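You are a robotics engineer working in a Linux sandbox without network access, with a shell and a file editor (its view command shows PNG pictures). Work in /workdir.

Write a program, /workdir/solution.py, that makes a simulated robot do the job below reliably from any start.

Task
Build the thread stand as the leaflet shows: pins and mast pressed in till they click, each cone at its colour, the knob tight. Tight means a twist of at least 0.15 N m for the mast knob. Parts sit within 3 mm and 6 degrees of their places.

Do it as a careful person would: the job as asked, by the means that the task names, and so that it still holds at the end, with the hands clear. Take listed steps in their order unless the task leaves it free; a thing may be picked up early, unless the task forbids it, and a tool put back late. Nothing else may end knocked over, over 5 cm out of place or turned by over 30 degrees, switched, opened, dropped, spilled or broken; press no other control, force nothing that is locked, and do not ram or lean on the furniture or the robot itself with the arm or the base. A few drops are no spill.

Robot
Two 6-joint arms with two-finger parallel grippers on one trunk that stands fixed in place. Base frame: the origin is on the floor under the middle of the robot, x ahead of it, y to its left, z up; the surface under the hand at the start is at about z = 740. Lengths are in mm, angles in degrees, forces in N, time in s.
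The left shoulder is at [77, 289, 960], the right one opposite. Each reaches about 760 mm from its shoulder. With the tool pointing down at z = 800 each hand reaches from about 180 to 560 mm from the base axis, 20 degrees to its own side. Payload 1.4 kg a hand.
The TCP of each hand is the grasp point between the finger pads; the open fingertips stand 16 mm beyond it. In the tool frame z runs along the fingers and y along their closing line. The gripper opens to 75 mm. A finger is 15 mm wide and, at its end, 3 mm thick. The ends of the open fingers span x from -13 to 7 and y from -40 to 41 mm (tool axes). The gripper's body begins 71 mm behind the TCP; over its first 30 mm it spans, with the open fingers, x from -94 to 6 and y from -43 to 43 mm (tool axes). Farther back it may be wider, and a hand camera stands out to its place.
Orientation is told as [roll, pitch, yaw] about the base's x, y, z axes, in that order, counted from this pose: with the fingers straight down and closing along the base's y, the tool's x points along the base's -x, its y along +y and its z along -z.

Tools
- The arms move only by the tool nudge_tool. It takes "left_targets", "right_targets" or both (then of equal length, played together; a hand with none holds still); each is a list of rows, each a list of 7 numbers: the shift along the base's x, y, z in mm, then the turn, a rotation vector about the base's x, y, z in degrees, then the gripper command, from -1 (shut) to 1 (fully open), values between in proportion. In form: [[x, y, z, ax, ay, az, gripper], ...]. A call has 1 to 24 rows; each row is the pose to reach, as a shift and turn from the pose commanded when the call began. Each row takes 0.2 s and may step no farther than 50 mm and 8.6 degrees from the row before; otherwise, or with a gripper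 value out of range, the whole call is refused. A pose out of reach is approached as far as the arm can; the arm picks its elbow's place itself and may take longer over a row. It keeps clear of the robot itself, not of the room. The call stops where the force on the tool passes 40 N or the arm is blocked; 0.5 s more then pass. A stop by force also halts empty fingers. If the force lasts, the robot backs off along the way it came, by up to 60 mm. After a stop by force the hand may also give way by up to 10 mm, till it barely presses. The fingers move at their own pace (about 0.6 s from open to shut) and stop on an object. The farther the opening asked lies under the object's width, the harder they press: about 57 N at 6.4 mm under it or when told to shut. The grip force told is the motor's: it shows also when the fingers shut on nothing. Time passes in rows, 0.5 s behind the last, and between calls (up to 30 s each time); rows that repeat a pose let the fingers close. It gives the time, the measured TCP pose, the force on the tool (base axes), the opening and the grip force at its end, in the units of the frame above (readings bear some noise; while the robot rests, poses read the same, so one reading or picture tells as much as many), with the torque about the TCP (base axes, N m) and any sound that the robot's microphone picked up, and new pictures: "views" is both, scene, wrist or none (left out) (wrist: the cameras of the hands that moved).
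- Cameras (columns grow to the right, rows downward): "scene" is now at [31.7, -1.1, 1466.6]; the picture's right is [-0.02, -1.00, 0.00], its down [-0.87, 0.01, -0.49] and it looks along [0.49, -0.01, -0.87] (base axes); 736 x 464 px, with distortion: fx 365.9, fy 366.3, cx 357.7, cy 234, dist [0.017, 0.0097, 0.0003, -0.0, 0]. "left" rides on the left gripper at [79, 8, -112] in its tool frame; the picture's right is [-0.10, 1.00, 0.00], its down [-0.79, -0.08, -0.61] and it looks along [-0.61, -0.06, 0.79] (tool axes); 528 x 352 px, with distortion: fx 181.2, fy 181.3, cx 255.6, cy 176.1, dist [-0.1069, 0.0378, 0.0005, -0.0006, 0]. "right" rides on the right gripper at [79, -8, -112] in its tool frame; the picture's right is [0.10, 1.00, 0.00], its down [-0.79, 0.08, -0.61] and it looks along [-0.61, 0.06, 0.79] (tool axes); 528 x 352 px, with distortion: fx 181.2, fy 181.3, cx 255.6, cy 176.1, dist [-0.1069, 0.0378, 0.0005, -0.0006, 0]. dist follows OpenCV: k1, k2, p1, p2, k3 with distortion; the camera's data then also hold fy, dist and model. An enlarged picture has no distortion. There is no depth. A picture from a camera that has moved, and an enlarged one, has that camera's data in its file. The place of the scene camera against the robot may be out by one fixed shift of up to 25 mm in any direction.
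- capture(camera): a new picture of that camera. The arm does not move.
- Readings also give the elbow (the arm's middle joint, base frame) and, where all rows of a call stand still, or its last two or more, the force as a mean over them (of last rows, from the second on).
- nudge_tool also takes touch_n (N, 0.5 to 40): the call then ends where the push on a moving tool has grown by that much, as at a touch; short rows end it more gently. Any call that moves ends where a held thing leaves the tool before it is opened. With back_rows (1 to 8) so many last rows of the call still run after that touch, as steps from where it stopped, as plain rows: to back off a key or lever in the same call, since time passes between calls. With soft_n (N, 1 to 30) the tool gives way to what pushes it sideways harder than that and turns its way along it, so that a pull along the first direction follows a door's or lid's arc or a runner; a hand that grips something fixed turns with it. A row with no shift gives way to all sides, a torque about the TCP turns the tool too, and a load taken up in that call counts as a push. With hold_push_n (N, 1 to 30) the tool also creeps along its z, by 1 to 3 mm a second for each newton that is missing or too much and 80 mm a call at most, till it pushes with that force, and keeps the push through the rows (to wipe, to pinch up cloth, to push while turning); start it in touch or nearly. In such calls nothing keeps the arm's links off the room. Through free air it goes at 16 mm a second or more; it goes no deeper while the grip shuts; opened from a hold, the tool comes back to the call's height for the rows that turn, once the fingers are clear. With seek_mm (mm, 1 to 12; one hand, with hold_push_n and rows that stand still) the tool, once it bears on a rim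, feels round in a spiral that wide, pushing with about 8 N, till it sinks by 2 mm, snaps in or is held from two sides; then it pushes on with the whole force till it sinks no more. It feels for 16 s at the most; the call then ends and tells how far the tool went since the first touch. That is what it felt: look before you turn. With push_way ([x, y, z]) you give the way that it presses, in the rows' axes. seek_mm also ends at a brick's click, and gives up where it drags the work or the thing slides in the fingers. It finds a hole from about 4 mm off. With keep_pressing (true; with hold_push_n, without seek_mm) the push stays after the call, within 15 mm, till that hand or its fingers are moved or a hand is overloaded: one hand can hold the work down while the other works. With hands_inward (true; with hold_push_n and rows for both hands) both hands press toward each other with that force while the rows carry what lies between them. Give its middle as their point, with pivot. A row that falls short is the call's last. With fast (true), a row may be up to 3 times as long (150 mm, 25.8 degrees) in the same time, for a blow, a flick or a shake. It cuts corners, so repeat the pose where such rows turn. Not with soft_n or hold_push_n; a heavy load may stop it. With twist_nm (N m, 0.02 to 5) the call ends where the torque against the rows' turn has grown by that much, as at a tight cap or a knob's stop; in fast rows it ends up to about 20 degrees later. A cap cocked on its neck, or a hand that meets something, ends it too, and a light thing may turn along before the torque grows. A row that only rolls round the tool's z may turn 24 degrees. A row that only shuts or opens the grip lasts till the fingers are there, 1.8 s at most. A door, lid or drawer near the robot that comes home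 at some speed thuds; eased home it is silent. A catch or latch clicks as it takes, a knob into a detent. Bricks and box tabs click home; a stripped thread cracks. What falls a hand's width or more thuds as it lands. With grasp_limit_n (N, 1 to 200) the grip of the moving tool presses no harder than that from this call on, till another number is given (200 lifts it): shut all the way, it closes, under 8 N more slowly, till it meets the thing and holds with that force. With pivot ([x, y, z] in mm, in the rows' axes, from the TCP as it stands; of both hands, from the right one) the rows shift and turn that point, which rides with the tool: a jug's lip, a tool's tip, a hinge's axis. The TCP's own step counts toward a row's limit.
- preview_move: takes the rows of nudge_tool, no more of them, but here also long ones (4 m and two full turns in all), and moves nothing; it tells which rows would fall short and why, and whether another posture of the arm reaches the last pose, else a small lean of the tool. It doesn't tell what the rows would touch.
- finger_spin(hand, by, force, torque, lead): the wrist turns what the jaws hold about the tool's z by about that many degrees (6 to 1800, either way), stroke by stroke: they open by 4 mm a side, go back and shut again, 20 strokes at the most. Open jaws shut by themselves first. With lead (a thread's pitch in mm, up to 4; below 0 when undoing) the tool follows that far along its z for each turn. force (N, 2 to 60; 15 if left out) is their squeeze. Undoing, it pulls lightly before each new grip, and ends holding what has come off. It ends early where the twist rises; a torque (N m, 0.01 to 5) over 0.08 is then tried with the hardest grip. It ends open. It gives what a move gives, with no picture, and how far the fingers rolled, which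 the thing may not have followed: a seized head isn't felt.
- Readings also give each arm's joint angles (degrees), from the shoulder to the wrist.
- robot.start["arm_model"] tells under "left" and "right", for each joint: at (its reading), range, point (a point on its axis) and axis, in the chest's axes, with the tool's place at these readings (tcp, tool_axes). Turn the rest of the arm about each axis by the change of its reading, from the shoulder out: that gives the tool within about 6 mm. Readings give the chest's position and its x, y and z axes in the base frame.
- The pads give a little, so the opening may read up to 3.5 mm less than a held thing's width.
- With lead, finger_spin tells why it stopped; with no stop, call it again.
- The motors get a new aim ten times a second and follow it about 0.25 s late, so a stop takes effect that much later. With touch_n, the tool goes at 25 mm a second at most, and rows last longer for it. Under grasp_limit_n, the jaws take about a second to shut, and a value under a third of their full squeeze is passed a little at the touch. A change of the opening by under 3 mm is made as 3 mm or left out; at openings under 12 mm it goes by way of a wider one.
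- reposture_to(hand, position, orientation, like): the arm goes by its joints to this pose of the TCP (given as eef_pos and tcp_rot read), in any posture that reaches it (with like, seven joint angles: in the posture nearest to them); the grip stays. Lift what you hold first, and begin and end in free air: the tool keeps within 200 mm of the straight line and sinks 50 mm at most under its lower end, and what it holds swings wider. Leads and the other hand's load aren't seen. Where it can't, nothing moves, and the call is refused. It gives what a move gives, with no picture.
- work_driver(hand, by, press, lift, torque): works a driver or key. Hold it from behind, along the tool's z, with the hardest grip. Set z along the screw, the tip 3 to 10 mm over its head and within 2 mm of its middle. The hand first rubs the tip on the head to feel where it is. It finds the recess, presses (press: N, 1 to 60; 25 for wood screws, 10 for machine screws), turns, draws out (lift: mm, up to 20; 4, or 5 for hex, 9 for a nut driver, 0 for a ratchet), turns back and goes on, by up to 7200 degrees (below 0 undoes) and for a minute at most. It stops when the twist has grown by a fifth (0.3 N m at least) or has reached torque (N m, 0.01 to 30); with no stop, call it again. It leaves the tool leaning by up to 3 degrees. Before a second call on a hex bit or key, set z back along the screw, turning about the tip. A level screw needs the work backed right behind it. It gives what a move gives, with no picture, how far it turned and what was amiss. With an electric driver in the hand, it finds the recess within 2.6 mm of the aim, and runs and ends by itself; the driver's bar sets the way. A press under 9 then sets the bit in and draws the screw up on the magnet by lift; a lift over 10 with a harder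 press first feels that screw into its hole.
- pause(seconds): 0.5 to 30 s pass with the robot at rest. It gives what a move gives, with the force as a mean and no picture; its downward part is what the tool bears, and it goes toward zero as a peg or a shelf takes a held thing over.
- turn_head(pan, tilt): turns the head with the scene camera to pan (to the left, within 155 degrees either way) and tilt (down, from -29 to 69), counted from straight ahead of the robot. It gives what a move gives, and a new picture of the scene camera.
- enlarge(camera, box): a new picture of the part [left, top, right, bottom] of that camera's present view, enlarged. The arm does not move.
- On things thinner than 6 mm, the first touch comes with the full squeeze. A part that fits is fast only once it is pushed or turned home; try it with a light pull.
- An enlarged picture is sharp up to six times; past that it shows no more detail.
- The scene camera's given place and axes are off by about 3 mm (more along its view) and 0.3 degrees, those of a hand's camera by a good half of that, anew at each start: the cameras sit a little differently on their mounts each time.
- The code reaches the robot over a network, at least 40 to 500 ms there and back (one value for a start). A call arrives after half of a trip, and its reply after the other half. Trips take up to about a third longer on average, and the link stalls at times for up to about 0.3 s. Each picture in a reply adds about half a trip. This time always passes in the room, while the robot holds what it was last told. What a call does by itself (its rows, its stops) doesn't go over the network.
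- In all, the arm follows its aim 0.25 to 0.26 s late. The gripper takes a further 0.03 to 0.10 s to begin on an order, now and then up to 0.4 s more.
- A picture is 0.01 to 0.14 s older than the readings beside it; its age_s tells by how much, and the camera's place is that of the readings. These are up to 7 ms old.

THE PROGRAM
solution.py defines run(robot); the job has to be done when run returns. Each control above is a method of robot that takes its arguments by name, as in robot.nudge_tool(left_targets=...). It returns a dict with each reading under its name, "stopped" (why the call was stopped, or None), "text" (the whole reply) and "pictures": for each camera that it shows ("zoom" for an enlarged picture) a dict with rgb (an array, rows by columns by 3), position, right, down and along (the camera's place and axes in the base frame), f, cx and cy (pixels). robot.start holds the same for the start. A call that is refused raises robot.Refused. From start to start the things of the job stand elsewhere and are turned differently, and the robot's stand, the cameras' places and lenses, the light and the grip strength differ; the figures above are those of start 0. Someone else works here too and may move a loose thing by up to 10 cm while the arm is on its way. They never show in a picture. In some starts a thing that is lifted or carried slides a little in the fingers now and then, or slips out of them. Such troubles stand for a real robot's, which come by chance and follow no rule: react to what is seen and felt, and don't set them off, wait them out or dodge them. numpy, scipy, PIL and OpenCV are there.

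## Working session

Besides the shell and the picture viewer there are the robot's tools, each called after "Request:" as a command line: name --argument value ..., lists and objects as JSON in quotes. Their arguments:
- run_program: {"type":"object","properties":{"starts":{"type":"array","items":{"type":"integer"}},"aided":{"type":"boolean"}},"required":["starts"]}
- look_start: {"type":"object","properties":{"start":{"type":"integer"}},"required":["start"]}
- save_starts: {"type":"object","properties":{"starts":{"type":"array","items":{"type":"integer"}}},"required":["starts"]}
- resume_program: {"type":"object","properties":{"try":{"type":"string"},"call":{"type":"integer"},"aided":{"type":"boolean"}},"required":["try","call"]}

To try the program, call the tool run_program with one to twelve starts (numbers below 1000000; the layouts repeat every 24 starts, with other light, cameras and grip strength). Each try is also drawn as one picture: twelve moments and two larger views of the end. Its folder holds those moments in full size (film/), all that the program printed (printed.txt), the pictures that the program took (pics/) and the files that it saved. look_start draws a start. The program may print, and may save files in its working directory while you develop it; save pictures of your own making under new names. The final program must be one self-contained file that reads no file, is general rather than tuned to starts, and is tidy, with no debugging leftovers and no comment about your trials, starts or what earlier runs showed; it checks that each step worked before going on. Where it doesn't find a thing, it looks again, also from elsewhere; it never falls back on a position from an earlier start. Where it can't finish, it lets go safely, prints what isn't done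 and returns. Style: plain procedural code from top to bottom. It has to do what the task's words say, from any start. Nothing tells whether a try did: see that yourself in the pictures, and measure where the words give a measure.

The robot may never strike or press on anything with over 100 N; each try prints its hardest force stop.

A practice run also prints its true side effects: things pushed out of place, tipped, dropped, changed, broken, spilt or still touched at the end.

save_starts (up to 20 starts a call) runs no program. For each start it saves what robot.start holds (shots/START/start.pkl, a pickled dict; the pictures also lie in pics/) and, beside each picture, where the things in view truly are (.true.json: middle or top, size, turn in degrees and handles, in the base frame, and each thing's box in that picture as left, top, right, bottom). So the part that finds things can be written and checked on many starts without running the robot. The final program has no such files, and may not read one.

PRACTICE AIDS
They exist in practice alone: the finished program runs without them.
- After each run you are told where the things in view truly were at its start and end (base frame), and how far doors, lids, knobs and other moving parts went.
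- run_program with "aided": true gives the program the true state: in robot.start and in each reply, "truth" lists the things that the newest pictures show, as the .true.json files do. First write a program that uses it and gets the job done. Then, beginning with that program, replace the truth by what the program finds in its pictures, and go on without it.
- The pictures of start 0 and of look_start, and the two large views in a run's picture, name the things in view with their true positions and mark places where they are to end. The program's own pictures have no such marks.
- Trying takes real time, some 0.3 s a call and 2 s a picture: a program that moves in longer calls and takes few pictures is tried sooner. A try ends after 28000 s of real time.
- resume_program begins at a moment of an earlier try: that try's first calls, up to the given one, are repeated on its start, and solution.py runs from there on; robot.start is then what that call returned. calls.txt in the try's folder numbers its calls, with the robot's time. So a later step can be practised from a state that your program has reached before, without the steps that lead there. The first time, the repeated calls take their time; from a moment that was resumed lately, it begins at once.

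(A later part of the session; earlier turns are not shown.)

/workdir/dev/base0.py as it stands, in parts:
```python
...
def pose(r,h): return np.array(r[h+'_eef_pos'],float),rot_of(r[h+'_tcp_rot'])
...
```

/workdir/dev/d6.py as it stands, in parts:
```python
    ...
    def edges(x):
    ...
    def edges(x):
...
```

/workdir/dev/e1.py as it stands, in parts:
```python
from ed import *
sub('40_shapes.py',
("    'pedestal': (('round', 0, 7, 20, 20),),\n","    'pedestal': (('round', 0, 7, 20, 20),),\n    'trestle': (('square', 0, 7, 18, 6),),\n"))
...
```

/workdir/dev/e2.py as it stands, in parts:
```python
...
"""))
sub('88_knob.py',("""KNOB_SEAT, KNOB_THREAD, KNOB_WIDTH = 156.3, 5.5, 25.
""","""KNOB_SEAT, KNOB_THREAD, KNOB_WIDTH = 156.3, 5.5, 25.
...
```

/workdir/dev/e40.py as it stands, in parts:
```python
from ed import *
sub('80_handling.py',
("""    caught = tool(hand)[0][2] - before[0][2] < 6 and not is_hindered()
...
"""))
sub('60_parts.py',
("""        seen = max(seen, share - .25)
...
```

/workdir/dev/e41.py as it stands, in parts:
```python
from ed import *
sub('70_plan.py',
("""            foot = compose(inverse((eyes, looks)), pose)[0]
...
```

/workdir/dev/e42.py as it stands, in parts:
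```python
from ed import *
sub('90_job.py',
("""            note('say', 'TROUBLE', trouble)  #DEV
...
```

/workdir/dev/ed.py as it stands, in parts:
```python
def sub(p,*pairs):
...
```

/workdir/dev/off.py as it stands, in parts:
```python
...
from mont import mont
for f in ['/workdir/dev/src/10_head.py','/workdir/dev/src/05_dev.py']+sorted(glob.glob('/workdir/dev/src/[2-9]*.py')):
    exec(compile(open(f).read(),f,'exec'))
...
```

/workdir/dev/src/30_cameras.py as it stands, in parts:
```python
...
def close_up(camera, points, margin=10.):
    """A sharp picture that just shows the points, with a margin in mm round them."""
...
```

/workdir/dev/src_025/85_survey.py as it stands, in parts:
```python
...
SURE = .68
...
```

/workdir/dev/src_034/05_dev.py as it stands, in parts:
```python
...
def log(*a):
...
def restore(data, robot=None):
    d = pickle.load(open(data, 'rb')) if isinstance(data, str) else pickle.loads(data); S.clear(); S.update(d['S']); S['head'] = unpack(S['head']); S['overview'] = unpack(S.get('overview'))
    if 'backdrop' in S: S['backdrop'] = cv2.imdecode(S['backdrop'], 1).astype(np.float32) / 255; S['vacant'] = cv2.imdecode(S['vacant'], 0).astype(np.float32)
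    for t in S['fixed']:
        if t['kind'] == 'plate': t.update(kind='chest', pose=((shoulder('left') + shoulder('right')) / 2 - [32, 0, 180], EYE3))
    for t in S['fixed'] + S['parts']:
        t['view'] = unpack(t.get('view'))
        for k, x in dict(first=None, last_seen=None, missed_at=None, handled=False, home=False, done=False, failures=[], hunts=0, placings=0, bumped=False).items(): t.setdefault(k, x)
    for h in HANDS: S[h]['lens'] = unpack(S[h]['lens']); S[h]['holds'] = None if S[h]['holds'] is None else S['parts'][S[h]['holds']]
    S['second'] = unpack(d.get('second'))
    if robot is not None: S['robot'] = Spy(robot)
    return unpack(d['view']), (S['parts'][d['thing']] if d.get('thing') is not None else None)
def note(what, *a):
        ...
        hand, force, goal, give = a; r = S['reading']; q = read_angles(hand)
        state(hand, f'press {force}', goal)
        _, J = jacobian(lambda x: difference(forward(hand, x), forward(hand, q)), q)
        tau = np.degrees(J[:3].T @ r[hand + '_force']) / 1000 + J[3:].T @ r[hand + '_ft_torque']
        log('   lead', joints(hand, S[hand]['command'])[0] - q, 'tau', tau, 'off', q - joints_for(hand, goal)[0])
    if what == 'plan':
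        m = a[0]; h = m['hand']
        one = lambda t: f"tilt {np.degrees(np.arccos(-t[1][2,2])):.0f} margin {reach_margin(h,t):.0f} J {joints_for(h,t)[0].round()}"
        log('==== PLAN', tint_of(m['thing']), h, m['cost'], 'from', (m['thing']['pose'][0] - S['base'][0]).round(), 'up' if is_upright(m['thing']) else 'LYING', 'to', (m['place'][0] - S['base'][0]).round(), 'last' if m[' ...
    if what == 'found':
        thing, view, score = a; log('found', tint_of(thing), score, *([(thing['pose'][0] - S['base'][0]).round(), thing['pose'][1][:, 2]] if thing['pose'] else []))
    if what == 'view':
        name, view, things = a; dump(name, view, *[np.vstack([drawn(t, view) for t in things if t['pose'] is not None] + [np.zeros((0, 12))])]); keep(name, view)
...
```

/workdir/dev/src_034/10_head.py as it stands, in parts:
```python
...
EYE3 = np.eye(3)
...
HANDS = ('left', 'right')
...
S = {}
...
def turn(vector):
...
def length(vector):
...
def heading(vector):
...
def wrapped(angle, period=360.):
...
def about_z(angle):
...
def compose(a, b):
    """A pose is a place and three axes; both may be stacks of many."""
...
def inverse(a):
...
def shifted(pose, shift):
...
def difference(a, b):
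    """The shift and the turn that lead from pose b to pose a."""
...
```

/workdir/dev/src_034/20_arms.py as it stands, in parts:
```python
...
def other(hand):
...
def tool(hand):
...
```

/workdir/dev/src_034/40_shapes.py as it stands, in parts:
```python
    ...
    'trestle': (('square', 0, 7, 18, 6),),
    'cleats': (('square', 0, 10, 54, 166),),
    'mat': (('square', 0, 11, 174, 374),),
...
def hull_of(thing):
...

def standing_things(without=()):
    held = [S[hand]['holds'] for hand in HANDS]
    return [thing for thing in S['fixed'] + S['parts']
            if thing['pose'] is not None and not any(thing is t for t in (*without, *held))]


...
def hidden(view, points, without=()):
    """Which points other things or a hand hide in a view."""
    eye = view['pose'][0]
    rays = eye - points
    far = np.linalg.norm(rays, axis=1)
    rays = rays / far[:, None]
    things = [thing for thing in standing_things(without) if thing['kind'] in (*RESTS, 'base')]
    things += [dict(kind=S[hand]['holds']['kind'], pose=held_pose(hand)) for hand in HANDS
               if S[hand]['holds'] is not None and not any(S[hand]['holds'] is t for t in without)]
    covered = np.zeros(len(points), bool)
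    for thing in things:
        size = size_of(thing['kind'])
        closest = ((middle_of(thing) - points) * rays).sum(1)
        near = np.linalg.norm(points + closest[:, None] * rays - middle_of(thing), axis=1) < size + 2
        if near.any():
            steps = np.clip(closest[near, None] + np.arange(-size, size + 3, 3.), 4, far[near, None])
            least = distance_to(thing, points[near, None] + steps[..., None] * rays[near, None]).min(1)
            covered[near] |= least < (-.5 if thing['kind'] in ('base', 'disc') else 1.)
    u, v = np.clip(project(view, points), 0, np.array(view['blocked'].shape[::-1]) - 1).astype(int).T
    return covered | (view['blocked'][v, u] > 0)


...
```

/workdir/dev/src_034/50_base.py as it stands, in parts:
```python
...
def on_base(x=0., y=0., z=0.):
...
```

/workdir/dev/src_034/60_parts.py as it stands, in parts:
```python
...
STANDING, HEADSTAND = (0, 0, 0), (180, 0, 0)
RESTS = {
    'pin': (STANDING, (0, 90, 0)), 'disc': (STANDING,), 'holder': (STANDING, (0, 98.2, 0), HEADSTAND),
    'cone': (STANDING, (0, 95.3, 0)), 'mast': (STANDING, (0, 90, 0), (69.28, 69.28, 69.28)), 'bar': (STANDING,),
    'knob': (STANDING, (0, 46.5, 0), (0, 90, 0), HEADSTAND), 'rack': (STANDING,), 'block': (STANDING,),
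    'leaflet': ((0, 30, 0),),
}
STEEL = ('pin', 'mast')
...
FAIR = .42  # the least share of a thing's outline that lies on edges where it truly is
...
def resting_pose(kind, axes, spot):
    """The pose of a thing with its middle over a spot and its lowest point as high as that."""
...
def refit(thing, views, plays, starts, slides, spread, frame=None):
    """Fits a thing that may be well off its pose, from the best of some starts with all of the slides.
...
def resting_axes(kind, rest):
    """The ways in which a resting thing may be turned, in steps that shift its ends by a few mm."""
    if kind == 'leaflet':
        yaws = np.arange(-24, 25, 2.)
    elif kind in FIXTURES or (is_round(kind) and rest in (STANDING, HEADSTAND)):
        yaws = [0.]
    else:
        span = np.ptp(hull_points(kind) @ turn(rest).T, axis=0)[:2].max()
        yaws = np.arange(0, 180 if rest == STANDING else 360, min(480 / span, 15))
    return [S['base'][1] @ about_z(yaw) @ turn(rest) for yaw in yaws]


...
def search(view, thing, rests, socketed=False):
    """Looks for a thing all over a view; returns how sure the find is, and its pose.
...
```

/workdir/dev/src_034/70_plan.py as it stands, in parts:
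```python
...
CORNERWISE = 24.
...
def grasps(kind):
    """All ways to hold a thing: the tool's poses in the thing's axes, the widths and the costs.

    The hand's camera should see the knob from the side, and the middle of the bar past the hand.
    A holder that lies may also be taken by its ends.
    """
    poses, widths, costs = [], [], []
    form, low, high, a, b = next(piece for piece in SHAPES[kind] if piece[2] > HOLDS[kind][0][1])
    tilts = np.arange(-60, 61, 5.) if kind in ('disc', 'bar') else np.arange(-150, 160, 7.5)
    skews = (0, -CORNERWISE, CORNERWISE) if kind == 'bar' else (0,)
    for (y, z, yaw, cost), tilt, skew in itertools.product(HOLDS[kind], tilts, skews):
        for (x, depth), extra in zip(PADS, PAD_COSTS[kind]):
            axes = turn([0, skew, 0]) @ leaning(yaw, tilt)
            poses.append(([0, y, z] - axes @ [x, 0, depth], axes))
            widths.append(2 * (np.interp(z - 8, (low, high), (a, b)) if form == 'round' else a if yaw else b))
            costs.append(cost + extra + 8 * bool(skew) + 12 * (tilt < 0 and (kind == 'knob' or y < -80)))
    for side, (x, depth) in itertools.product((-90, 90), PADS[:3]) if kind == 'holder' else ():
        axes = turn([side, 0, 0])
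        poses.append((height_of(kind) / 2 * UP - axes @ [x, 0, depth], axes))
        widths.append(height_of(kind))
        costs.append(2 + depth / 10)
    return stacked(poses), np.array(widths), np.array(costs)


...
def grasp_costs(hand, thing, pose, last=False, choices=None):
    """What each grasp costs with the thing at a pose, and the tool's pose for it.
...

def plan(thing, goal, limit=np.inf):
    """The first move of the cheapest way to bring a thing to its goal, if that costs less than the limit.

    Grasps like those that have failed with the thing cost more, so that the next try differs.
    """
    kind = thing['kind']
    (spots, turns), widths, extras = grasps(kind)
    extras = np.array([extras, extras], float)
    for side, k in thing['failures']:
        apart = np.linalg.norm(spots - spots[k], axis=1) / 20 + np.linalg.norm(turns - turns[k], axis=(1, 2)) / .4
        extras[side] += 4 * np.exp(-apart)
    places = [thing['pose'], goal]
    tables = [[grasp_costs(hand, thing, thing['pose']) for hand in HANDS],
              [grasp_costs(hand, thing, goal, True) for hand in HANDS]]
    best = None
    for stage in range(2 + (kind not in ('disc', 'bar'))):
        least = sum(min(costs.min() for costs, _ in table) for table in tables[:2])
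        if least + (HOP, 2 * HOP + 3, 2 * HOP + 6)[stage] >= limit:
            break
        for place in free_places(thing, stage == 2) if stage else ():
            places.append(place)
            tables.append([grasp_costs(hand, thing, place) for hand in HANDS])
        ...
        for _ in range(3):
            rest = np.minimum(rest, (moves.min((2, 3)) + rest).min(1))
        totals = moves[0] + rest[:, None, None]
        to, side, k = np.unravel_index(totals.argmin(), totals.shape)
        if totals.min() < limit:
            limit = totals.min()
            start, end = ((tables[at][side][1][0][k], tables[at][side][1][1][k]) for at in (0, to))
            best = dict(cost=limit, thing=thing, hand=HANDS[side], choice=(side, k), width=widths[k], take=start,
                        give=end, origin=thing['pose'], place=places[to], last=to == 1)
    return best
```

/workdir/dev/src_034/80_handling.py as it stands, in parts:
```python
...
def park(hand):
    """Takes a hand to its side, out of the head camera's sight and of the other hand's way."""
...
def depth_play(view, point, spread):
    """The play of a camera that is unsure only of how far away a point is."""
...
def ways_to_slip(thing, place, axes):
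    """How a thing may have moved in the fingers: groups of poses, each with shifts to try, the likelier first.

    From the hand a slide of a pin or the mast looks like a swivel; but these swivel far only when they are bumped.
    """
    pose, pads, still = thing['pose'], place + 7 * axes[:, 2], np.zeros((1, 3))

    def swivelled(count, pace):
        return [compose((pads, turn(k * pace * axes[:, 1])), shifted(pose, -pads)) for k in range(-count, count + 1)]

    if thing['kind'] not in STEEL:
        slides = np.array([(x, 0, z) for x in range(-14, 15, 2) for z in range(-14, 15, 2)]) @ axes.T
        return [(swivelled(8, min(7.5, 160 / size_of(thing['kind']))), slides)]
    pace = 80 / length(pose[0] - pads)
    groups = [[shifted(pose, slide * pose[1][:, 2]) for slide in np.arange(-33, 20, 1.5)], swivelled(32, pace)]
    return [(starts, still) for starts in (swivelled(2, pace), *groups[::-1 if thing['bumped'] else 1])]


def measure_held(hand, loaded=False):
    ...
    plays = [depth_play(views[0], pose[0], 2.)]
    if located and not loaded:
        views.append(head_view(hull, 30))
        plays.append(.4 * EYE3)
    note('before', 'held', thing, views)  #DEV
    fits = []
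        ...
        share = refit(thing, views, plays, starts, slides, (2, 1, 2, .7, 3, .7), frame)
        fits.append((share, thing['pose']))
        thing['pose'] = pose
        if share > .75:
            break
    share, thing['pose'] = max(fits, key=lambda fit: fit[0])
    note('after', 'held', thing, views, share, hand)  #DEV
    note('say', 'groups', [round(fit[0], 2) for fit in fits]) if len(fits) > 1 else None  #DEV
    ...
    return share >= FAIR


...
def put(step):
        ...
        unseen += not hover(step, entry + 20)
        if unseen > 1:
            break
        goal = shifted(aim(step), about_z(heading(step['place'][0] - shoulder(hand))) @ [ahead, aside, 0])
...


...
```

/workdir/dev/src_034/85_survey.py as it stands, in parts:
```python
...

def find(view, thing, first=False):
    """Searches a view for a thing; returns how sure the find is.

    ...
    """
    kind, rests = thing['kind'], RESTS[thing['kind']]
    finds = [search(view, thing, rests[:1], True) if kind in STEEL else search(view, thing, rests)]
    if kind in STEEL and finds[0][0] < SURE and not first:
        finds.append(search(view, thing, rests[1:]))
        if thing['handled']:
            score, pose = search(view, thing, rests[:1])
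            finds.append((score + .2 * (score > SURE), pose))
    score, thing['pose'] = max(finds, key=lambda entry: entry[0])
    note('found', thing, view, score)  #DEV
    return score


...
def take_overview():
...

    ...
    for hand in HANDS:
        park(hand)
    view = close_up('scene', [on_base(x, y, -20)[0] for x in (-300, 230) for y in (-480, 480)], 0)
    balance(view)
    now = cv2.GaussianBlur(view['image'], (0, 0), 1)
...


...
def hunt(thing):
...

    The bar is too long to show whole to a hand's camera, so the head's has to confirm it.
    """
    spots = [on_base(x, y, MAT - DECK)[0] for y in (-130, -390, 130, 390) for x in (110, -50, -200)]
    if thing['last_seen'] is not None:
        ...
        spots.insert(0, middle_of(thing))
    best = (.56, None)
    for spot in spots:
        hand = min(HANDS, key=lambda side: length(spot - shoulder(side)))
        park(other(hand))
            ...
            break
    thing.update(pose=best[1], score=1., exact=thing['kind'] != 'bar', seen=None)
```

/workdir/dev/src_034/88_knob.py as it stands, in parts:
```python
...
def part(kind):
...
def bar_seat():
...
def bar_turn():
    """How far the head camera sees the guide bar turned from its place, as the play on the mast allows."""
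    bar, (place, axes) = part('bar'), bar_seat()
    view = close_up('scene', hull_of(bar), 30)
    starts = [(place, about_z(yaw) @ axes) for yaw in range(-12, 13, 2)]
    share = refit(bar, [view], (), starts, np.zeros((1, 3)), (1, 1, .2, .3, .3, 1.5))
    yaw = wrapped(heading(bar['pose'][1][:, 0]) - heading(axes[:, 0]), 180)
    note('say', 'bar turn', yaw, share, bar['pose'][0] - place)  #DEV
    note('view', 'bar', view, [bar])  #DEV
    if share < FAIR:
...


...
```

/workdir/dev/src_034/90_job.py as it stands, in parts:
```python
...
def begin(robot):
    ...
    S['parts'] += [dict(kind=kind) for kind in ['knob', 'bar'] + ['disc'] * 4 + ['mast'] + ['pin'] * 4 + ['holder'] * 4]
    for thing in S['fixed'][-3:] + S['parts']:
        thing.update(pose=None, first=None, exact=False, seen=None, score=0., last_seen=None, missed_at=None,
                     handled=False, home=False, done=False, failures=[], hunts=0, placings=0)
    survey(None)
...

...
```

```bash
cd /workdir/dev; cat > e50.py <<'E'
from ed import *
sub('40_shapes.py',
('''def standing_things(without=()):
    held = [S[hand]['holds'] for hand in HANDS]
    return [thing for thing in S['fixed'] + S['parts']
            if thing['pose'] is not None and not any(thing is t for t in (*without, *held))]
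''','''def is_among(thing, things):
    """Things that can move have a number, which their copies at trial poses share."""
    return any(other is not None and other['number'] == thing.get('number') for other in things)


def standing_things(without=()):
    without = (*without, *(S[hand]['holds'] for hand in HANDS))
    return [thing for thing in S['fixed'] + S['parts'] if thing['pose'] is not None and not is_among(thing, without)]
'''),
("and not any(S[hand]['holds'] is t for t in without)]","and not is_among(S[hand]['holds'], without)]"),
("    'cleats': (","    'crown': (('square', -10, 25, 40, 140),),\n    'cleats': ("))
sub('90_job.py',
("    for thing in S['fixed'][-3:] + S['parts']:\n        thing.update(pose=None, first=None, exact=False, seen=None, score=0., last_seen=None, missed_at=None,\n                     handled=False,",
 "    for number, thing in enumerate(S['fixed'][-3:] + S['parts']):\n        thing.update(number=number, pose=None, first=None, exact=False, seen=None, score=0., last_seen=None,\n                     missed_at=None, handled=False,"))
sub('05_dev.py',
("    for t in S['fixed'] + S['parts']:\n        t['view']","    for k, t in enumerate([t for t in S['fixed'] + S['parts'] if t['kind'] in RESTS]): t.setdefault('number', k)\n    for t in S['fixed'] + S['parts']:\n        t['view']"))
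sub('80_handling.py',
("""    From the hand a slide of a pin or the mast looks like a swivel; but these swivel far only when they are bumped.
""","""    From the hand a slide of a pin or the mast looks like a swivel; but they slide up or swivel far only when bumped.
"""),
("""    groups = [[shifted(pose, slide * pose[1][:, 2]) for slide in np.arange(-33, 20, 1.5)], swivelled(32, pace)]
""","""    slides = np.arange(-33, 20 if thing['bumped'] else 4, 1.5)
    groups = [[shifted(pose, slide * pose[1][:, 2]) for slide in slides], swivelled(32, pace)]
"""),
("        if unseen > 1:\n","        if unseen > 1 - (thing['bumped'] and thing['kind'] in STEEL):\n"))
E
python3 e50.py; grep -n "other(" src/*.py | head -3
cat > fs2.py <<'E'
from off import *
import off,re
off.note=lambda *a:None
def remeasure(f):
    v,thing=restore(f); hand=v['camera']; frame=tool(hand); pose=thing['pose']
    views=[v]+[S['second']]*(S['second'] is not None); plays=[depth_play(v,pose[0],2.),.4*EYE3][:len(views)]
    fits=[]
    for starts,slides in ways_to_slip(thing,*frame):
        share=refit(thing,views,plays,starts,slides,(2,1,2,.7,3,.7),frame); fits.append((share,thing['pose'])); thing['pose']=pose
        if share>.75: break
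    share,p=max(fits,key=lambda f:f[0]); t=inverse(frame)
    return difference(compose(t,p),compose(t,pose)),[round(float(f[0]),2) for f in fits],thing['bumped']
if __name__=='__main__':
  for d in sorted(glob.glob('../runs/03[03]_start*')+glob.glob('../runs/028_start*')):
    L=open(d+'/log.txt').read().split('\n')
    for l in L:
        m=re.match(r'\[(\d+) \d+s\] held (pin|mast|mirror) \[(.*?)\] ([\d.]+)',l)
        if not m: continue
        dv=np.array(m[3].split(),float)
        if m[2]=='pin' and length(dv[:3])<2.5 and float(m[4])>.75: continue
        if m[2]=='mirror' and int(m[1])%4: continue
        x,fits,b=remeasure(f'{d}/{int(m[1]):04d}_held.pkl')
        if length(x[:3]-dv[:3])>1 or abs(max(fits)-float(m[4]))>.1 or length(dv[:3])>4: print(d[-8:],m[1],m[2],dv[[0,2,4]],m[4],'->',x[[0,2,4]],fits,b,flush=True)
E
timeout 560 python3 fs2.py 2>&1 | cut -c1-130
```

```text
src/20_arms.py:22:def other(hand):
src/85_survey.py:119:        park(other(hand))
8_start1 135 pin [ 5.8 12.1  0. ] 1.0 -> [ 5.8 12.1  0. ] [0.24, 1.0] False
_start14 120 pin [7.7 3.6 1.6] 0.91 -> [7.7 3.6 1.6] [0.2, 0.91] False
_start15 221 pin [ 1.7 -5.3  5.2] 0.83 -> [-2.1 -0.2 -0.4] [0.68, 0.93] False
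8_start5 252 mast [0. 0. 0.] 0.4 -> [-16.  -10.7   1. ] [0.0, 0.15, 0.45] True
8_start5 280 mast [ 2.9 -0.9  2. ] 0.85 -> [ 0.6  1.2 -0.5] [0.81] False
8_start7 244 pin [-1.8  1.7 -0.7] 0.66 -> [-1.5 -2.1 -2.1] [0.68, 0.68, 0.66] True
8_start7 410 pin [-2.5 -1.9 -0.2] 0.83 -> [-2.5 -1.9 -0.2] [0.98] False
start105 155 pin [6.2 8.8 1. ] 0.98 -> [6.2 8.8 1. ] [0.08, 0.98] False
start127 558 mast [-1.7  0.4 -0.8] 0.84 -> [-1.7  0.4 -0.8] [0.99] False
start130 154 pin [-0.5 -2.7  0.7] 0.81 -> [-1.  -1.  -0.2] [0.82] False
start130 563 mast [-16.8 -11.2  -0.2] 0.79 -> [-15.5  17.1 -10.3] [0.0, 0.0, 0.46] False
start130 567 mast [-14.5  -9.9  -0.4] 0.75 -> [-16.6  17.7 -12.9] [0.07, 0.13, 0.42] False
start130 570 mast [ 6.8 -9.2  5.6] 0.56 -> [  8.9 -14.8  10.2] [0.53, 0.52, 0.57] False
start130 582 mast [0. 0. 0.] 0.42 -> [0. 0. 0.] [0.14, 0.14, 0.11] True
start130 595 mast [-0.8  1.6 -1.2] 0.51 -> [0. 0. 0.] [0.06, 0.06, 0.09] True
start130 614 mast [-0.9  1.3 -0.9] 0.46 -> [0. 0. 0.] [0.01, 0.01, 0.03] True
start130 631 mast [-0.6  1.  -0.7] 0.44 -> [0. 0. 0.] [0.05, 0.05, 0.01] True
start130 646 mast [-0.6  1.  -0.8] 0.46 -> [0. 0. 0.] [0.01, 0.01, 0.01] True
start130 662 mast [-0.9  1.4 -1. ] 0.46 -> [0. 0. 0.] [0.03, 0.03, 0.03] True
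start130 678 mast [-0.8  1.2 -0.9] 0.45 -> [0. 0. 0.] [0.01, 0.01, 0.01] True
start133 613 mast [ 7.  -8.8  4.8] 0.99 -> [ 7.  -8.8  4.9] [0.19, 0.99] True
start133 627 mast [  8.5 -12.8   6.4] 1.0 -> [  8.5 -12.6   6.4] [0.17, 0.99] True
start133 641 mast [ 7.4 -9.2  6.8] 0.79 -> [  8.7 -13.    8.7] [0.09, 0.85] True
start133 653 mast [ 2.5 -4.3  2.2] 0.76 -> [ 2.5 -4.7  2.4] [0.64, 0.72, 0.58] True
start133 677 mast [-2.3 -3.5  0.2] 0.86 -> [-2.2 -3.5  0.2] [0.63, 0.63, 0.81] True
start133 689 mast [  8.8 -14.8   9.4] 0.81 -> [  8.8 -14.9   9.4] [0.23, 0.77] True
start133 738 mast [-0.6  2.4 -1.6] 0.74 -> [-0.6  2.4 -1.6] [0.88] False
start134 666 mast [-1.3  1.  -0.8] 0.79 -> [-1.5  3.1 -2.1] [0.0, 0.0, 0.9] False
start135 149 pin [-2.2 -1.7 -1.3] 0.83 -> [-2.2 -1.7 -1.3] [0.93] False
start146 599 mast [ 3.4 -2.5  1.9] 1.0 -> [ 3.4 -2.3  1.8] [0.94] True
```

```bash
cd /workdir/dev; cat > e51.py <<'E'
from ed import *
sub('80_handling.py',
("""        fits.append((share, thing['pose']))
        thing['pose'] = pose
""","""        fits.append((share - .2 * bool(fits and not thing['bumped']), thing['pose']))
        thing['pose'] = pose
"""),
("""    share, thing['pose'] = max(fits, key=lambda fit: fit[0])
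    note('after', 'held'""","""    share, thing['pose'] = max([(FAIR - .01, pose)] + fits, key=lambda fit: fit[0])
    note('after', 'held'"""))
sub('60_parts.py',
("(69.28, 69.28, 69.28)), 'bar': (STANDING,),\n    'knob': (STANDING, (0, 46.5, 0), (0, 90, 0), HEADSTAND), 'rack': (STANDING,), 'block': (STANDING,),\n    'leaflet': ((0, 30, 0),),",
 "(69.28, 69.28, 69.28)),\n    'bar': (STANDING, (0, 90, 0)), 'knob': (STANDING, (0, 46.5, 0), (0, 90, 0), HEADSTAND),\n    'rack': (STANDING,), 'block': (STANDING,), 'leaflet': ((0, 30, 0),),"),
("np.arange(0, 180 if rest == STANDING else 360,","np.arange(0, 180 if rest == STANDING or kind == 'bar' else 360,"))
sub('85_survey.py',
("""    kind, rests = thing['kind'], RESTS[thing['kind']]
    finds = [search(view, thing, rests[:1], True) if kind in STEEL else search(view, thing, rests)]
""","""    kind, rests = thing['kind'], RESTS[thing['kind']]
    if kind == 'bar' and not thing['handled']:
        rests = rests[:1]
    finds = [search(view, thing, rests[:1], True) if kind in STEEL else search(view, thing, rests)]
    if kind == 'bar' and thing['placings']:
        finds.append((fit_on_mast(view), thing['pose']))
"""),
("def find(view, thing, first=False):",'''def fit_on_mast(view):
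    """Fits the guide bar on the mast, where it has some play; returns the share of its outline that lies on edges."""
    bar, (place, axes) = part('bar'), bar_seat()
    bar['pose'] = place, axes
    starts = [(place, about_z(yaw) @ axes) for yaw in range(-12, 13, 2)]
    return refit(bar, [view], (), starts, np.zeros((1, 3)), (1, 1, .2, .3, .3, 1.5))


def find(view, thing, first=False):'''),
("""    score, thing['pose'] = max(finds, key=lambda entry: entry[0])
    note('found'""","""    score, thing['pose'] = max([(.5, None)] + finds, key=lambda entry: entry[0])
    note('found'"""))
sub('88_knob.py',
("""    bar, (place, axes) = part('bar'), bar_seat()
    view = close_up('scene', hull_of(bar), 30)
    starts = [(place, about_z(yaw) @ axes) for yaw in range(-12, 13, 2)]
    share = refit(bar, [view], (), starts, np.zeros((1, 3)), (1, 1, .2, .3, .3, 1.5))
    yaw = wrapped(heading(bar['pose'][1][:, 0]) - heading(axes[:, 0]), 180)
    note('say', 'bar turn', yaw, share, bar['pose'][0] - place)  #DEV
""","""    bar = part('bar')
    view = close_up('scene', hull_of(bar), 30)
    share = fit_on_mast(view)
    yaw = wrapped(heading(bar['pose'][1][:, 0]) - heading(S['base'][1][:, 0]), 180)
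    note('say', 'bar turn', yaw, share, bar['pose'][0] - bar_seat()[0])  #DEV
"""))
E
python3 e51.py; grep -n "find(" src/[1-9]*.py | cut -c1-160; grep -h "inspect bar\|bar turn\|DONE bar\|found bar" ../runs/03[03]_start*/log.txt | cut -c1-110 | grep -v "^\[[0-9][0-9] " | head -90
```

```text
src/85_survey.py:13:def find(view, thing, first=False):
src/85_survey.py:52:        pose, again = thing['pose'], find(view, thing)
src/85_survey.py:91:            score = find(enlarged('scene') if thing['kind'] == 'leaflet' else view, thing, thing['kind'] != kind)
src/85_survey.py:134:        if find(close_up(hand, spot, 110), thing) > .52:
src/85_survey.py:136:            best = max(best, (find(view, thing), thing['pose']), key=lambda entry: entry[0])
[8 6s] found bar 0.89 [-170.   11.  -10.] [-0. -0.  1.]
[607 1024s] say inspect bar 0.81 0.89 [ 0.3  0.1  0.  -0.  -0.  -0. ] False
[653 1095s] say inspect bar 0.94 0.97 [ 0.5  0.1 -0.   0.   0.1 -0.1] True
[653 1095s] say DONE bar [ 0.5  0.1 -0. ]
[684 1140s] say bar turn -0.11 0.96 [0.5 0.1 0. ]
[867 1554s] say bar turn -0.25 0.97 [ 0.2 -0.  -0. ]
[9 8s] found bar 0.77 [-170.    9.  -10.] [-0.  0.  1.]
[671 1001s] say inspect bar 0.83 0.9 [ 0.3  0.  -0.  -0.   0.  -0. ] False
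[707 1045s] say inspect bar 1.19 0.97 [ 0.   0.4 -0.  -0.   0.   0.2] True
[707 1045s] say DONE bar [ 0.   0.4 -0. ]
[735 1078s] say bar turn 0.11 0.97 [-0.1 -0.2 -0. ]
[916 1424s] say bar turn 0.15 0.97 [-0.1 -0.3 -0. ]
[8 7s] found bar 0.82 [-170.   10.  -10.] [ 0. -0.  1.]
[650 937s] say inspect bar 0.83 0.88 [ 0.2  0.1 -0.  -0.   0.1 -0. ] False
[683 980s] say inspect bar 1.2 0.98 [-0.1  0.2 -0.  -0.   0.1  0.1] True
[683 980s] say DONE bar [-0.1  0.2 -0. ]
[711 1014s] say bar turn -0.01 0.97 [ 0.5 -0.4  0. ]
[899 1384s] say bar turn -0.12 0.95 [-0.  -0.3  0. ]
[8 6s] found bar 0.8 [-170.   10.  -10.] [0. 0. 1.]
[616 1030s] say inspect bar 0.83 0.87 [ 0.4  0.  -0.  -0.   0.1 -0. ] False
[649 1083s] say inspect bar 1.17 0.95 [ 0.6  0.4 -0.  -0.1  0.   0.1] True
[649 1083s] say DONE bar [ 0.6  0.4 -0. ]
[676 1122s] say bar turn 0.04 0.96 [ 0.3  0.1 -0. ]
[880 1554s] say bar turn 0.07 0.98 [-0.1  0.1 -0.1]
[9 9s] found bar 0.79 [-170.    9.  -10.] [-0. -0.  1.]
[617 977s] say inspect bar 0.87 0.95 [ 0.4  0.3 -0.  -0.   0.  -0. ] False
[652 1034s] say inspect bar 1.12 0.95 [-0.1  0.2 -0.  -0.   0.1 -0.3] True
[652 1034s] say DONE bar [-0.1  0.2 -0. ]
[682 1074s] say bar turn -0.38 0.95 [-0.1  0.3 -0. ]
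[880 1488s] say bar turn -0.66 0.94 [ 0.1  0.2 -0. ]
[9 9s] found bar 0.84 [-170.   10.  -10.] [-0. -0.  1.]
[584 890s] say inspect bar 0.83 0.91 [ 0.3  0.1 -0.  -0.   0.  -0. ] False
[620 941s] say inspect bar 1.14 0.93 [ 0.6  0.4 -0.  -0.   0.   0.1] True
[620 941s] say DONE bar [ 0.6  0.4 -0. ]
[646 975s] say bar turn 0.11 0.94 [ 0.2  0.3 -0. ]
[843 1376s] say bar turn 0.09 0.93 [-0.   0.2 -0. ]
[8 6s] found bar 0.8 [-170.   10.  -10.] [ 0. -0.  1.]
[658 936s] say inspect bar 0.93 0.99 [ 0.4  0.1 -0.  -0.   0.   0. ] False
[703 990s] say inspect bar 1.12 0.98 [ 0.6 -0.3 -0.  -0.1  0.   0. ] True
[703 990s] say DONE bar [ 0.6 -0.3 -0. ]
[910 1224s] say bar turn -0.13 0.99 [ 0.7 -0.1  0. ]
[1139 1645s] say bar turn -0.57 0.99 [ 0.6 -0.1  0. ]
[9 8s] found bar 0.82 [-170.    9.  -10.] [-0.  0.  1.]
[601 831s] say inspect bar 0.84 0.93 [ 0.3 -0.1 -0.  -0.   0.  -0. ] False
[668 899s] say inspect bar 1.06 0.97 [-0.1 -0.3 -0.  -0.   0.1 -0. ] True
[668 899s] say DONE bar [-0.1 -0.3 -0. ]
[713 950s] say bar turn 0.01 0.97 [ 0.  -0.3 -0. ]
[925 1340s] say bar turn -0.08 0.97 [ 0.1  0.4 -0. ]
[9 9s] found bar 0.8 [-170.   11.  -10.] [0. 0. 1.]
[8 6s] found bar 0.85 [-170.   11.  -10.] [-0. -0.  1.]
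[590 830s] say inspect bar 0.7 0.91 [ 0.3  0.1 -0.  -0.   0.1 -0. ] False
[607 859s] say inspect bar -0.17 0.02 [ 0.5 -0.   0.   0.  -0.  -0.2] False
[607 859s] found bar 0.98 [-93.  19. -18.] [0. 0. 1.]
[655 920s] say inspect bar 1.18 0.99 [-0.1 -0.3 -0.   0.1  0.1  0. ] True
[655 920s] say DONE bar [-0.1 -0.3 -0. ]
[712 979s] say bar turn 0.06 0.98 [-0.2 -0.2 -0. ]
[896 1338s] say bar turn -0.08 0.97 [-0.2 -0.2 -0. ]
[9 9s] found bar 0.83 [-170.   11.  -10.] [0. 0. 1.]
[596 912s] say inspect bar 0.91 1.0 [ 0.5  0.1 -0.  -0.   0.   0. ] False
[626 951s] say inspect bar 0.24 0.31 [-3.   0.1 -0.  -0.1 -0.   0.3] True
[626 951s] found bar 0.0
[626 951s] say DONE bar [-3.   0.1 -0. ]
[796 1163s] say bar turn 1.72 0.99 [0.2 0.4 0. ]
[1035 1607s] say bar turn -1.04 0.97 [-0.   0.4 -0. ]
[9 8s] found bar 0.81 [-170.   10.  -10.] [0. 0. 1.]
[652 997s] say inspect bar 0.89 0.96 [ 0.5  0.1 -0.  -0.   0.  -0. ] False
[669 1028s] say inspect bar 1.01 0.95 [ 2.2 -0.1 -0.   0.   0.  -0.2] False
[720 1094s] say inspect bar 1.15 0.98 [-0.   0.2  0.   0.   0.  -0.3] True
[720 1094s] say DONE bar [-0.   0.2  0. ]
[764 1148s] say bar turn -0.1 0.99 [-0.  -0.1  0. ]
[1043 1661s] say bar turn 3.91 0.99 [0.4 0.  0. ]
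[9 8s] found bar 0.77 [-170.   10.  -10.] [-0. -0.  1.]
[587 842s] say inspect bar 0.93 0.97 [ 0.5  0.2 -0.   0.   0.  -0. ] False
[622 887s] say inspect bar 0.12 0.23 [ 0.6  0.3 -0.  -0.  -0.   0.1] True
[622 887s] found bar 0.0
[622 887s] say DONE bar [ 0.6  0.3 -0. ]
[732 1000s] say bar turn 2.74 0.95 [ 0.3 -0.2 -0. ]
[744 1024s] say bar turn 0.68 0.95 [ 0.3 -0.2 -0. ]
[1154 1664s] say bar turn 0.36 0.95 [-0.  -0.1 -0. ]
[9 8s] found bar 0.78 [-170.   10.  -10.] [-0. -0.  1.]
[591 838s] say inspect bar 0.89 0.97 [ 0.3  0.3 -0.   0.  -0.   0. ] False
[640 897s] say inspect bar 1.19 0.99 [ 0.4  0.1 -0.   0.   0.   0. ] True
[640 897s] say DONE bar [ 0.4  0.1 -0. ]
[727 981s] say bar turn 0.05 0.98 [ 0.2 -0.1 -0. ]
[913 1356s] say bar turn -0.38 0.95 [ 0.1 -0.  -0. ]
[9 8s] found bar 0.87 [-170.   10.  -10.] [-0. -0.  1.]
[796 1233s] say inspect bar 0.84 0.9 [-1.6 -3.7 -0.  -0.  -0.   0.5] False
[825 1274s] say inspect bar 1.02 0.99 [ 0.  -0.3 -0.  -0.   0.1 -0.1] True
[825 1274s] say DONE bar [ 0.  -0.3 -0. ]
[886 1347s] say bar turn 0.17 0.97 [-0.6  0.2 -0. ]
```

```bash
cd /workdir/dev; cat > e52.py <<'E'
from ed import *
sub('85_survey.py',
("""    if kind == 'bar' and thing['placings']:
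        finds.append((fit_on_mast(view), thing['pose']))
""","""    if kind == 'bar' and thing['placings']:
        share = fit_on_mast(view)
        finds.append((share * (share > SURE), thing['pose']))
"""),
("max([(.5, None)] + finds, key","max(finds, key"),
("""    The bar is too long to show whole to a hand's camera, so the head's has to confirm it.
""","""    The bar is too long to show whole to a hand's camera, so the head's has to confirm it.
    The hands keep clear of the mast's top, in case that it hangs there.
"""),
("""    best = (.56, None)
""","""    best = (.56, None)
    S['fixed'].append(dict(kind='crown', pose=bar_seat() if thing['kind'] == 'bar' else None))
"""),
("""    thing.update(pose=best[1], score=1., exact""","""    park(hand)
    S['fixed'].pop()
    thing.update(pose=best[1], score=1., exact"""))
sub('70_plan.py',
("    A holder that lies may also be taken by its ends.\n","    A holder that lies may also be taken by its ends, and a bar that lies on its edge by its faces.\n"),
("(0, -CORNERWISE, CORNERWISE) if","(0, -CORNERWISE, CORNERWISE, -90, 90) if"),
("""            widths.append(2 * (np.interp(z - 8, (low, high), (a, b)) if form == 'round' else a if yaw else b))
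            costs.append(cost + extra + 8 * bool(skew) + 12""","""            half = np.interp(z - 8, (low, high), (a, b)) if form == 'round' else a if yaw else b
            widths.append(high if abs(skew) == 90 else 2 * half)
            costs.append(cost + extra + 8 * bool(skew) + 12"""),
("def plan(thing, goal, limit=np.inf):",'''def toppling(bar):
    """A pose over the trestles from which a bar that lies on its edge falls flat when it is let go."""
    ahead, left, _ = S['base'][1].T
    axes = about_z(wrapped(heading(left) - heading(bar['pose'][1][:, 1]), 180)) @ bar['pose'][1]
    return resting_pose('bar', turn(-32 * left) @ axes, bar['first'][0] + 8 * ahead)


def plan(thing, goal, limit=np.inf):'''),
("""    places = [thing['pose'], goal]
""","""    last = kind != 'bar' or abs(thing['pose'][1][2, 2]) > .5
    places = [thing['pose'], goal if last else toppling(thing)]
"""),
("[grasp_costs(hand, thing, goal, True) for hand in HANDS]","[grasp_costs(hand, thing, places[1], last) for hand in HANDS]"),
("last=to == 1)","last=last and to == 1)"))
E
python3 e52.py
cat > be1.py <<'E'
from off import *
import off
def nt(what,*a):
    if what=='plan': note0(what,*a)
note0=note; off.note=nt
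rng=np.random.default_rng(1)
for run in ['033_start124','033_start127','033_start130','033_start139','030_start102']:
    L=[l for l in open(f'../runs/{run}/log.txt') if 'PLAN bar' in l][0]; n=int(L[1:].split()[0])
    f=[f for f in sorted(glob.glob(f'../runs/{run}/*_survey.pkl')) if int(os.path.basename(f)[:4])<=n][-1]
    for x,y,yaw in ((38,179,15),(-110,20,10),(-120,-100,-30),(62,-100,-3)):
        restore(f); b=part('bar'); b.update(first=b['pose'],handled=True)
        b['pose']=resting_pose('bar',S['base'][1]@about_z(yaw+180*rng.integers(2))@turn((0,90,0)),on_base(x,y,-18)[0])
        t0=time.time(); st=plan(b,bar_seat())
        print(run,S['base'][0].round(),x,y,yaw,'%.1fs'%(time.time()-t0),end=' ')
        if st: nt('plan',st)
        else: print(None)
E
python3 be1.py 2>&1 | cut -c1-250 | sed 's/==== PLAN//'
```

```text
033_start124 [544. -54. 769.] 38 179 15 0.5s  bar left 19.689882770673034 from [ 35. 178.  -9.] LYING to [-165.   11.   -2.] VIA grip [-9.5 66.1  4. ] tilt 20 margin 30 J [ 10.  62.  56.  55.  72. -60.] > tilt 37 margin 106 J [ 48.  29. 129.
033_start124 [544. -54. 769.] -110 20 10 0.5s  bar left 17.776794063161176 from [-106.   21.   -9.] LYING to [-158.   11.    2.] VIA grip [-10.   -5.3   4. ] tilt 15 margin 54 J [ 40.  56.  69.  46.  80. -34.] > tilt 35 margin 170 J [ 55.  3
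033_start124 [544. -54. 769.] -120 -100 -30 0.4s  bar right 17.455863700851182 from [-117. -102.   -9.] LYING to [-158.   11.    2.] VIA grip [-10.4   4.4   4. ] tilt 10 margin 135 J [ 26.  40. 100.  32.  85. -37.] > tilt 33 margin 138 J [ 5
033_start124 [544. -54. 769.] 62 -100 -3 0.4s  bar right 28.228284974604676 from [  66. -100.   -9.] LYING to [-158.   11.    2.] VIA grip [-6.8 69.   4. ] tilt 40 margin 3 J [  3.  77.  32.  66.  51. -86.] > tilt 49 margin 24 J [ 30.  25. 1
033_start127 [574. -46. 769.] 38 179 15 0.4s  bar left 21.2687144800119 from [ 35. 178.  -9.] LYING to [-165.   10.   -2.] VIA grip [-7.6 38.4  4. ] tilt 35 margin 19 J [  8.  67.  49.  44.  59. -61.] > tilt 46 margin 108 J [ 42.  32. 129. -
033_start127 [574. -46. 769.] -110 20 10 0.5s  bar left 17.909779049642516 from [-114.   20.   -9.] LYING to [-165.   10.   -2.] VIA grip [-10.    5.3   4. ] tilt 15 margin 31 J [ 38.  61.  57.  45.  81. -38.] > tilt 35 margin 156 J [ 52.  4
033_start127 [574. -46. 769.] -120 -100 -30 0.4s  bar right 17.210193307475404 from [-117. -102.   -9.] LYING to [-159.   10.    2.] VIA grip [-10.4   4.4   4. ] tilt 10 margin 84 J [ 22.  49.  82.  42.  84. -38.] > tilt 33 margin 170 J [ 45
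033_start127 [574. -46. 769.] 62 -100 -3 0.1s None
033_start130 [496. 120. 769.] 38 179 15 0.4s  bar left 33.30209270150765 from [ 34. 178.  -9.] LYING to [-167.    6.   -2.] VIA grip [-11.2 118.6   4. ] tilt 20 margin 72 J [ -1.  55.  77.  50. 109. -74.] > tilt 37 margin 38 J [ 43.  23. 146
033_start130 [496. 120. 769.] -110 20 10 0.4s  bar left 17.507526814381382 from [-114.   19.   -9.] LYING to [-167.    6.   -2.] VIA grip [-10.7   3.4   4. ] tilt 5 margin 162 J [ 32.  35. 108.  31.  85. -46.] > tilt 32 margin 45 J [ 52.  19
033_start130 [496. 120. 769.] -120 -100 -30 0.5s  bar left 18.07018599723561 from [-117. -102.   -9.] LYING to [-160.    6.    2.] VIA grip [-10.7  -3.4   4. ] tilt 5 margin 106 J [ 47.  45.  90.  41.  85. -71.] > tilt 32 margin 45 J [ 52.  
033_start130 [496. 120. 769.] 62 -100 -3 0.4s  bar right 23.271327115103652 from [  58. -100.   -9.] LYING to [-167.    6.   -2.] VIA grip [ -6.8 -69.    4. ] tilt 40 margin 48 J [ 18.  60.  66.  34.  51. -59.] > tilt 49 margin 77 J [ 57.  3
033_start139 [523. -89. 769.] 38 179 15 0.4s  bar left 20.26607002530457 from [ 35. 178.  -9.] LYING to [-165.   10.   -2.] VIA grip [-8.3 37.7  4. ] tilt 30 margin 27 J [ 15.  65.  54.  47.  64. -59.] > tilt 43 margin 143 J [ 52.  37. 119. 
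033_start139 [523. -89. 769.] -110 20 10 0.5s  bar right 17.664663075807088 from [-106.   21.   -9.] LYING to [-159.   10.    2.] VIA grip [-10.4   4.4   4. ] tilt 10 margin 88 J [ 33.  48.  84.  45.  81. -71.] > tilt 33 margin 100 J [ 46.  
033_start139 [523. -89. 769.] -120 -100 -30 0.5s  bar right 18.935885078044645 from [-124.  -98.   -9.] LYING to [-165.   10.   -2.] VIA grip [-10.4 -64.4   4. ] tilt 10 margin 154 J [ 12.  31. 116.  27.  83. -52.] > tilt 33 margin 58 J [ 37
033_start139 [523. -89. 769.] 62 -100 -3 0.1s None
030_start102 [ 482. -142.  769.] 38 179 15 0.4s  bar left 19.959250822716353 from [ 42. 180.  -9.] LYING to [-159.   11.    2.] VIA grip [-10.  -65.3   4. ] tilt 15 margin 53 J [ 24.  56.  68.  44.  78. -50.] > tilt 35 margin 166 J [ 65.  39
030_start102 [ 482. -142.  769.] -110 20 10 0.5s  bar right 17.63049780014087 from [-106.   21.   -9.] LYING to [-159.   11.    2.] VIA grip [-10.7   3.4   4. ] tilt 5 margin 148 J [ 33.  38. 104.  38.  86. -67.] > tilt 32 margin 46 J [ 48. 
030_start102 [ 482. -142.  769.] -120 -100 -30 0.4s  bar right 17.55369491528889 from [-124.  -98.   -9.] LYING to [-165.   11.   -2.] VIA grip [-10.4  -4.4   4. ] tilt 10 margin 136 J [ 12.  28. 121.  26.  83. -47.] > tilt 33 margin 29 J [ 
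030_start102 [ 482. -142.  769.] 62 -100 -3 0.4s None
```

```bash
cd /workdir/dev; cat x0.py build.sh; ./build.sh x0.py; python3 -c "import ast;ast.parse(open('/workdir/solution.py').read())"; (timeout 200 python3 -u mock.py 1 2>&1 | tail -3)
```

```text
#!/bin/bash
# build.sh main.py : dev build;  build.sh final : clean build
cd /workdir/dev
if [ "$1" = final ]; then cat src/[1-9]*.py | grep -v '#DEV' > ../solution.py
else cat src/10_head.py src/05_dev.py $(ls src/[2-9]*.py) "$@" > ../solution.py; fi
python3 -m py_compile ../solution.py; rm -rf ../__pycache__
    return any(other is not None and other['number'] == thing.get('number') for other in things)
                                     ~~~~~^^^^^^^^^^
KeyError: 'number'
```

```bash
cd /workdir/dev; cat mock.py | cut -c1-240
```

```text
"""perfect-kinematics mock: exercises planning and motion code without pictures"""
import p1, off
from p1 import *
G=off.__dict__; YAW=[]; TW=[]
class Mock:
    Refused=Exception
    def __init__(s): s.cmd={h:reading(h) for h in HANDS}; s.r=dict(S['reading']); s.rows=0; s.calls=0; s.low=99
    def nudge_tool(s,views=None,**kw):
        h='left' if 'left_targets' in kw else 'right'; rows=np.array(kw[h+'_targets']); assert 1<=len(rows)<=24
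        prev=s.cmd[h]
        for row in rows:
            p=displaced(s.cmd[h],row[:6]); d=difference(p,prev); assert length(d[:3])<=50 and length(d[3:])<=8.6,d; prev=p
            m=reach_margin(h,p)
            if m<-5 and m<s.low: s.low=m; print('    out of reach',h,p[0],m,joints_for(h,p))
        s.cmd[h]=p; R=p[1]@DOWN; s.rows+=len(rows); s.calls+=1
        s.r[h+'_eef_pos']=p[0]; s.r[h+'_tcp_rot']=np.degrees([np.arctan2(R[2,1],R[2,2]),-np.arcsin(R[2,0]),np.arctan2(R[1,0],R[0,0])])
        w=37.5*(rows[-1][6]+1); s.r[h+'_gripper_width']=w if w>0 else S['w']-1
        s.r.update(stopped=None,text='heard: snap' if S[h]['holds'] and S[h]['holds']['kind'] in STEEL and held_pose(h,p)[0][2]<759 else ''); return dict(s.r)
def nt(what,*a):
    if what=='travel' and (a[3]<0 or V): print('    travel',*a)
    if what=='say' and a[0] in('TROUBLE','replan'): print('   ',*a)
    if what=='plan': S['w']=a[0]['width']; print('  ',tint_of(a[0]['thing']),desc(a[0]),end='\n' if V else '')
def sv(kind):
    for h in HANDS: park(h)
def hunt_(t): raise Trouble('hunt '+t['kind'])
G.update(uncovered=lambda *a:np.ones((9,9),np.float32),find_mount=lambda *a:None,note=nt,locate=lambda h,l=False:dict(located=True),measure_held=lambda h,l=False:True,sight=lambda *a:None,bar_turn=lambda:YAW.pop() if YAW else 0,knob_height=
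V='v' in sys.argv
if __name__=='__main__':
  for n in [int(a) for a in sys.argv[1:] if a!='v']:
    world(n); S.update(grey={},heard='',vacant=1.,overview=None); S['robot']=m=Mock(); print('==',n); t0=time.time()
    for t in S['parts']: t.update(score=1,view=None)
    for h in HANDS: park(h); calibrate(h)
    try:
        assemble('pin',[(None,on_base(0,y,-12)) for y in PIN_HOLES])
        assemble('disc',[(None,on_base(0,y,0)) for y in PIN_HOLES[::-1]])
        assemble('holder',[(None,on_base(0,y,4.8)) for y in PIN_HOLES])
        assemble('cone',[(c,on_base(0,y,4.8)) for c,y in zip(S['labels'],PIN_HOLES)][::-1])
        assemble('mast',[(None,on_base(0,0,-12))]); assemble('bar',[(None,on_base(0,0,148.3))]); YAW[:]=[0,0,0,-5,-5,0,5]; TW.clear(); S['w']=25; fasten_knob()
    except Trouble as e: print('TROUBLE',e)
    print('\n  rows',m.rows,'calls',m.calls,'cpu',round(time.time()-t0))
```

```bash
cd /workdir/dev; python3 - <<'E'
from ed import *
sub('40_shapes.py',("any(other is not None and other['number'] == thing.get('number') for other in things)","any(entry is not None and entry['number'] == thing.get('number') for entry in things)"))
s=open('mock.py').read().replace("    for t in S['parts']: t.update(score=1,view=None)","    for k,t in enumerate(S['parts']): t.update(score=1,view=None,number=k)"); open('mock.py','w').write(s)
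E
./build.sh x0.py; (timeout 200 python3 -u mock.py 1 2>&1 | tail -2 | cut -c1-200)
cat > fs3.py <<'E'
from off import *
import off,re
off.note=lambda *a:None
# bar turned on the mast: inspect's fallback
for f in ['033_start125/0703','033_start124/0626','033_start127/0622','033_start128/0622','033_start124/0622']:
    for g in glob.glob('../runs/'+f+'_inspect.pkl'):
        v,_=restore(g); b=part('bar'); b['placings']=1; t0=time.time(); s=find(v,b)
        print(g,s,b['pose'] and difference(b['pose'],bar_seat()),round(time.time()-t0,1))
E
python3 fs3.py
```

```text
   pin R7(t30m123>t30m65)   pin R7(t30m120>t30m104)   pin R7(t30m115>t30m148)   pin R7(t23m73>t23m135)   disc R9(t25m46>t25m145)   disc R9(t15m46>t15m91)   disc L8(t25m73>t25m45)   disc L8(t20m29>t20m
  rows 4464 calls 590 cpu 84
../runs/033_start124/0626_inspect.pkl 0.9868421052631579 [ 0.5  0.2  0.  -0.1 -0.   2.6] 0.4
../runs/033_start127/0622_inspect.pkl 0.9539473684210527 [ 0.4 -0.1 -0.  -0.   0.   3.3] 1.5
```

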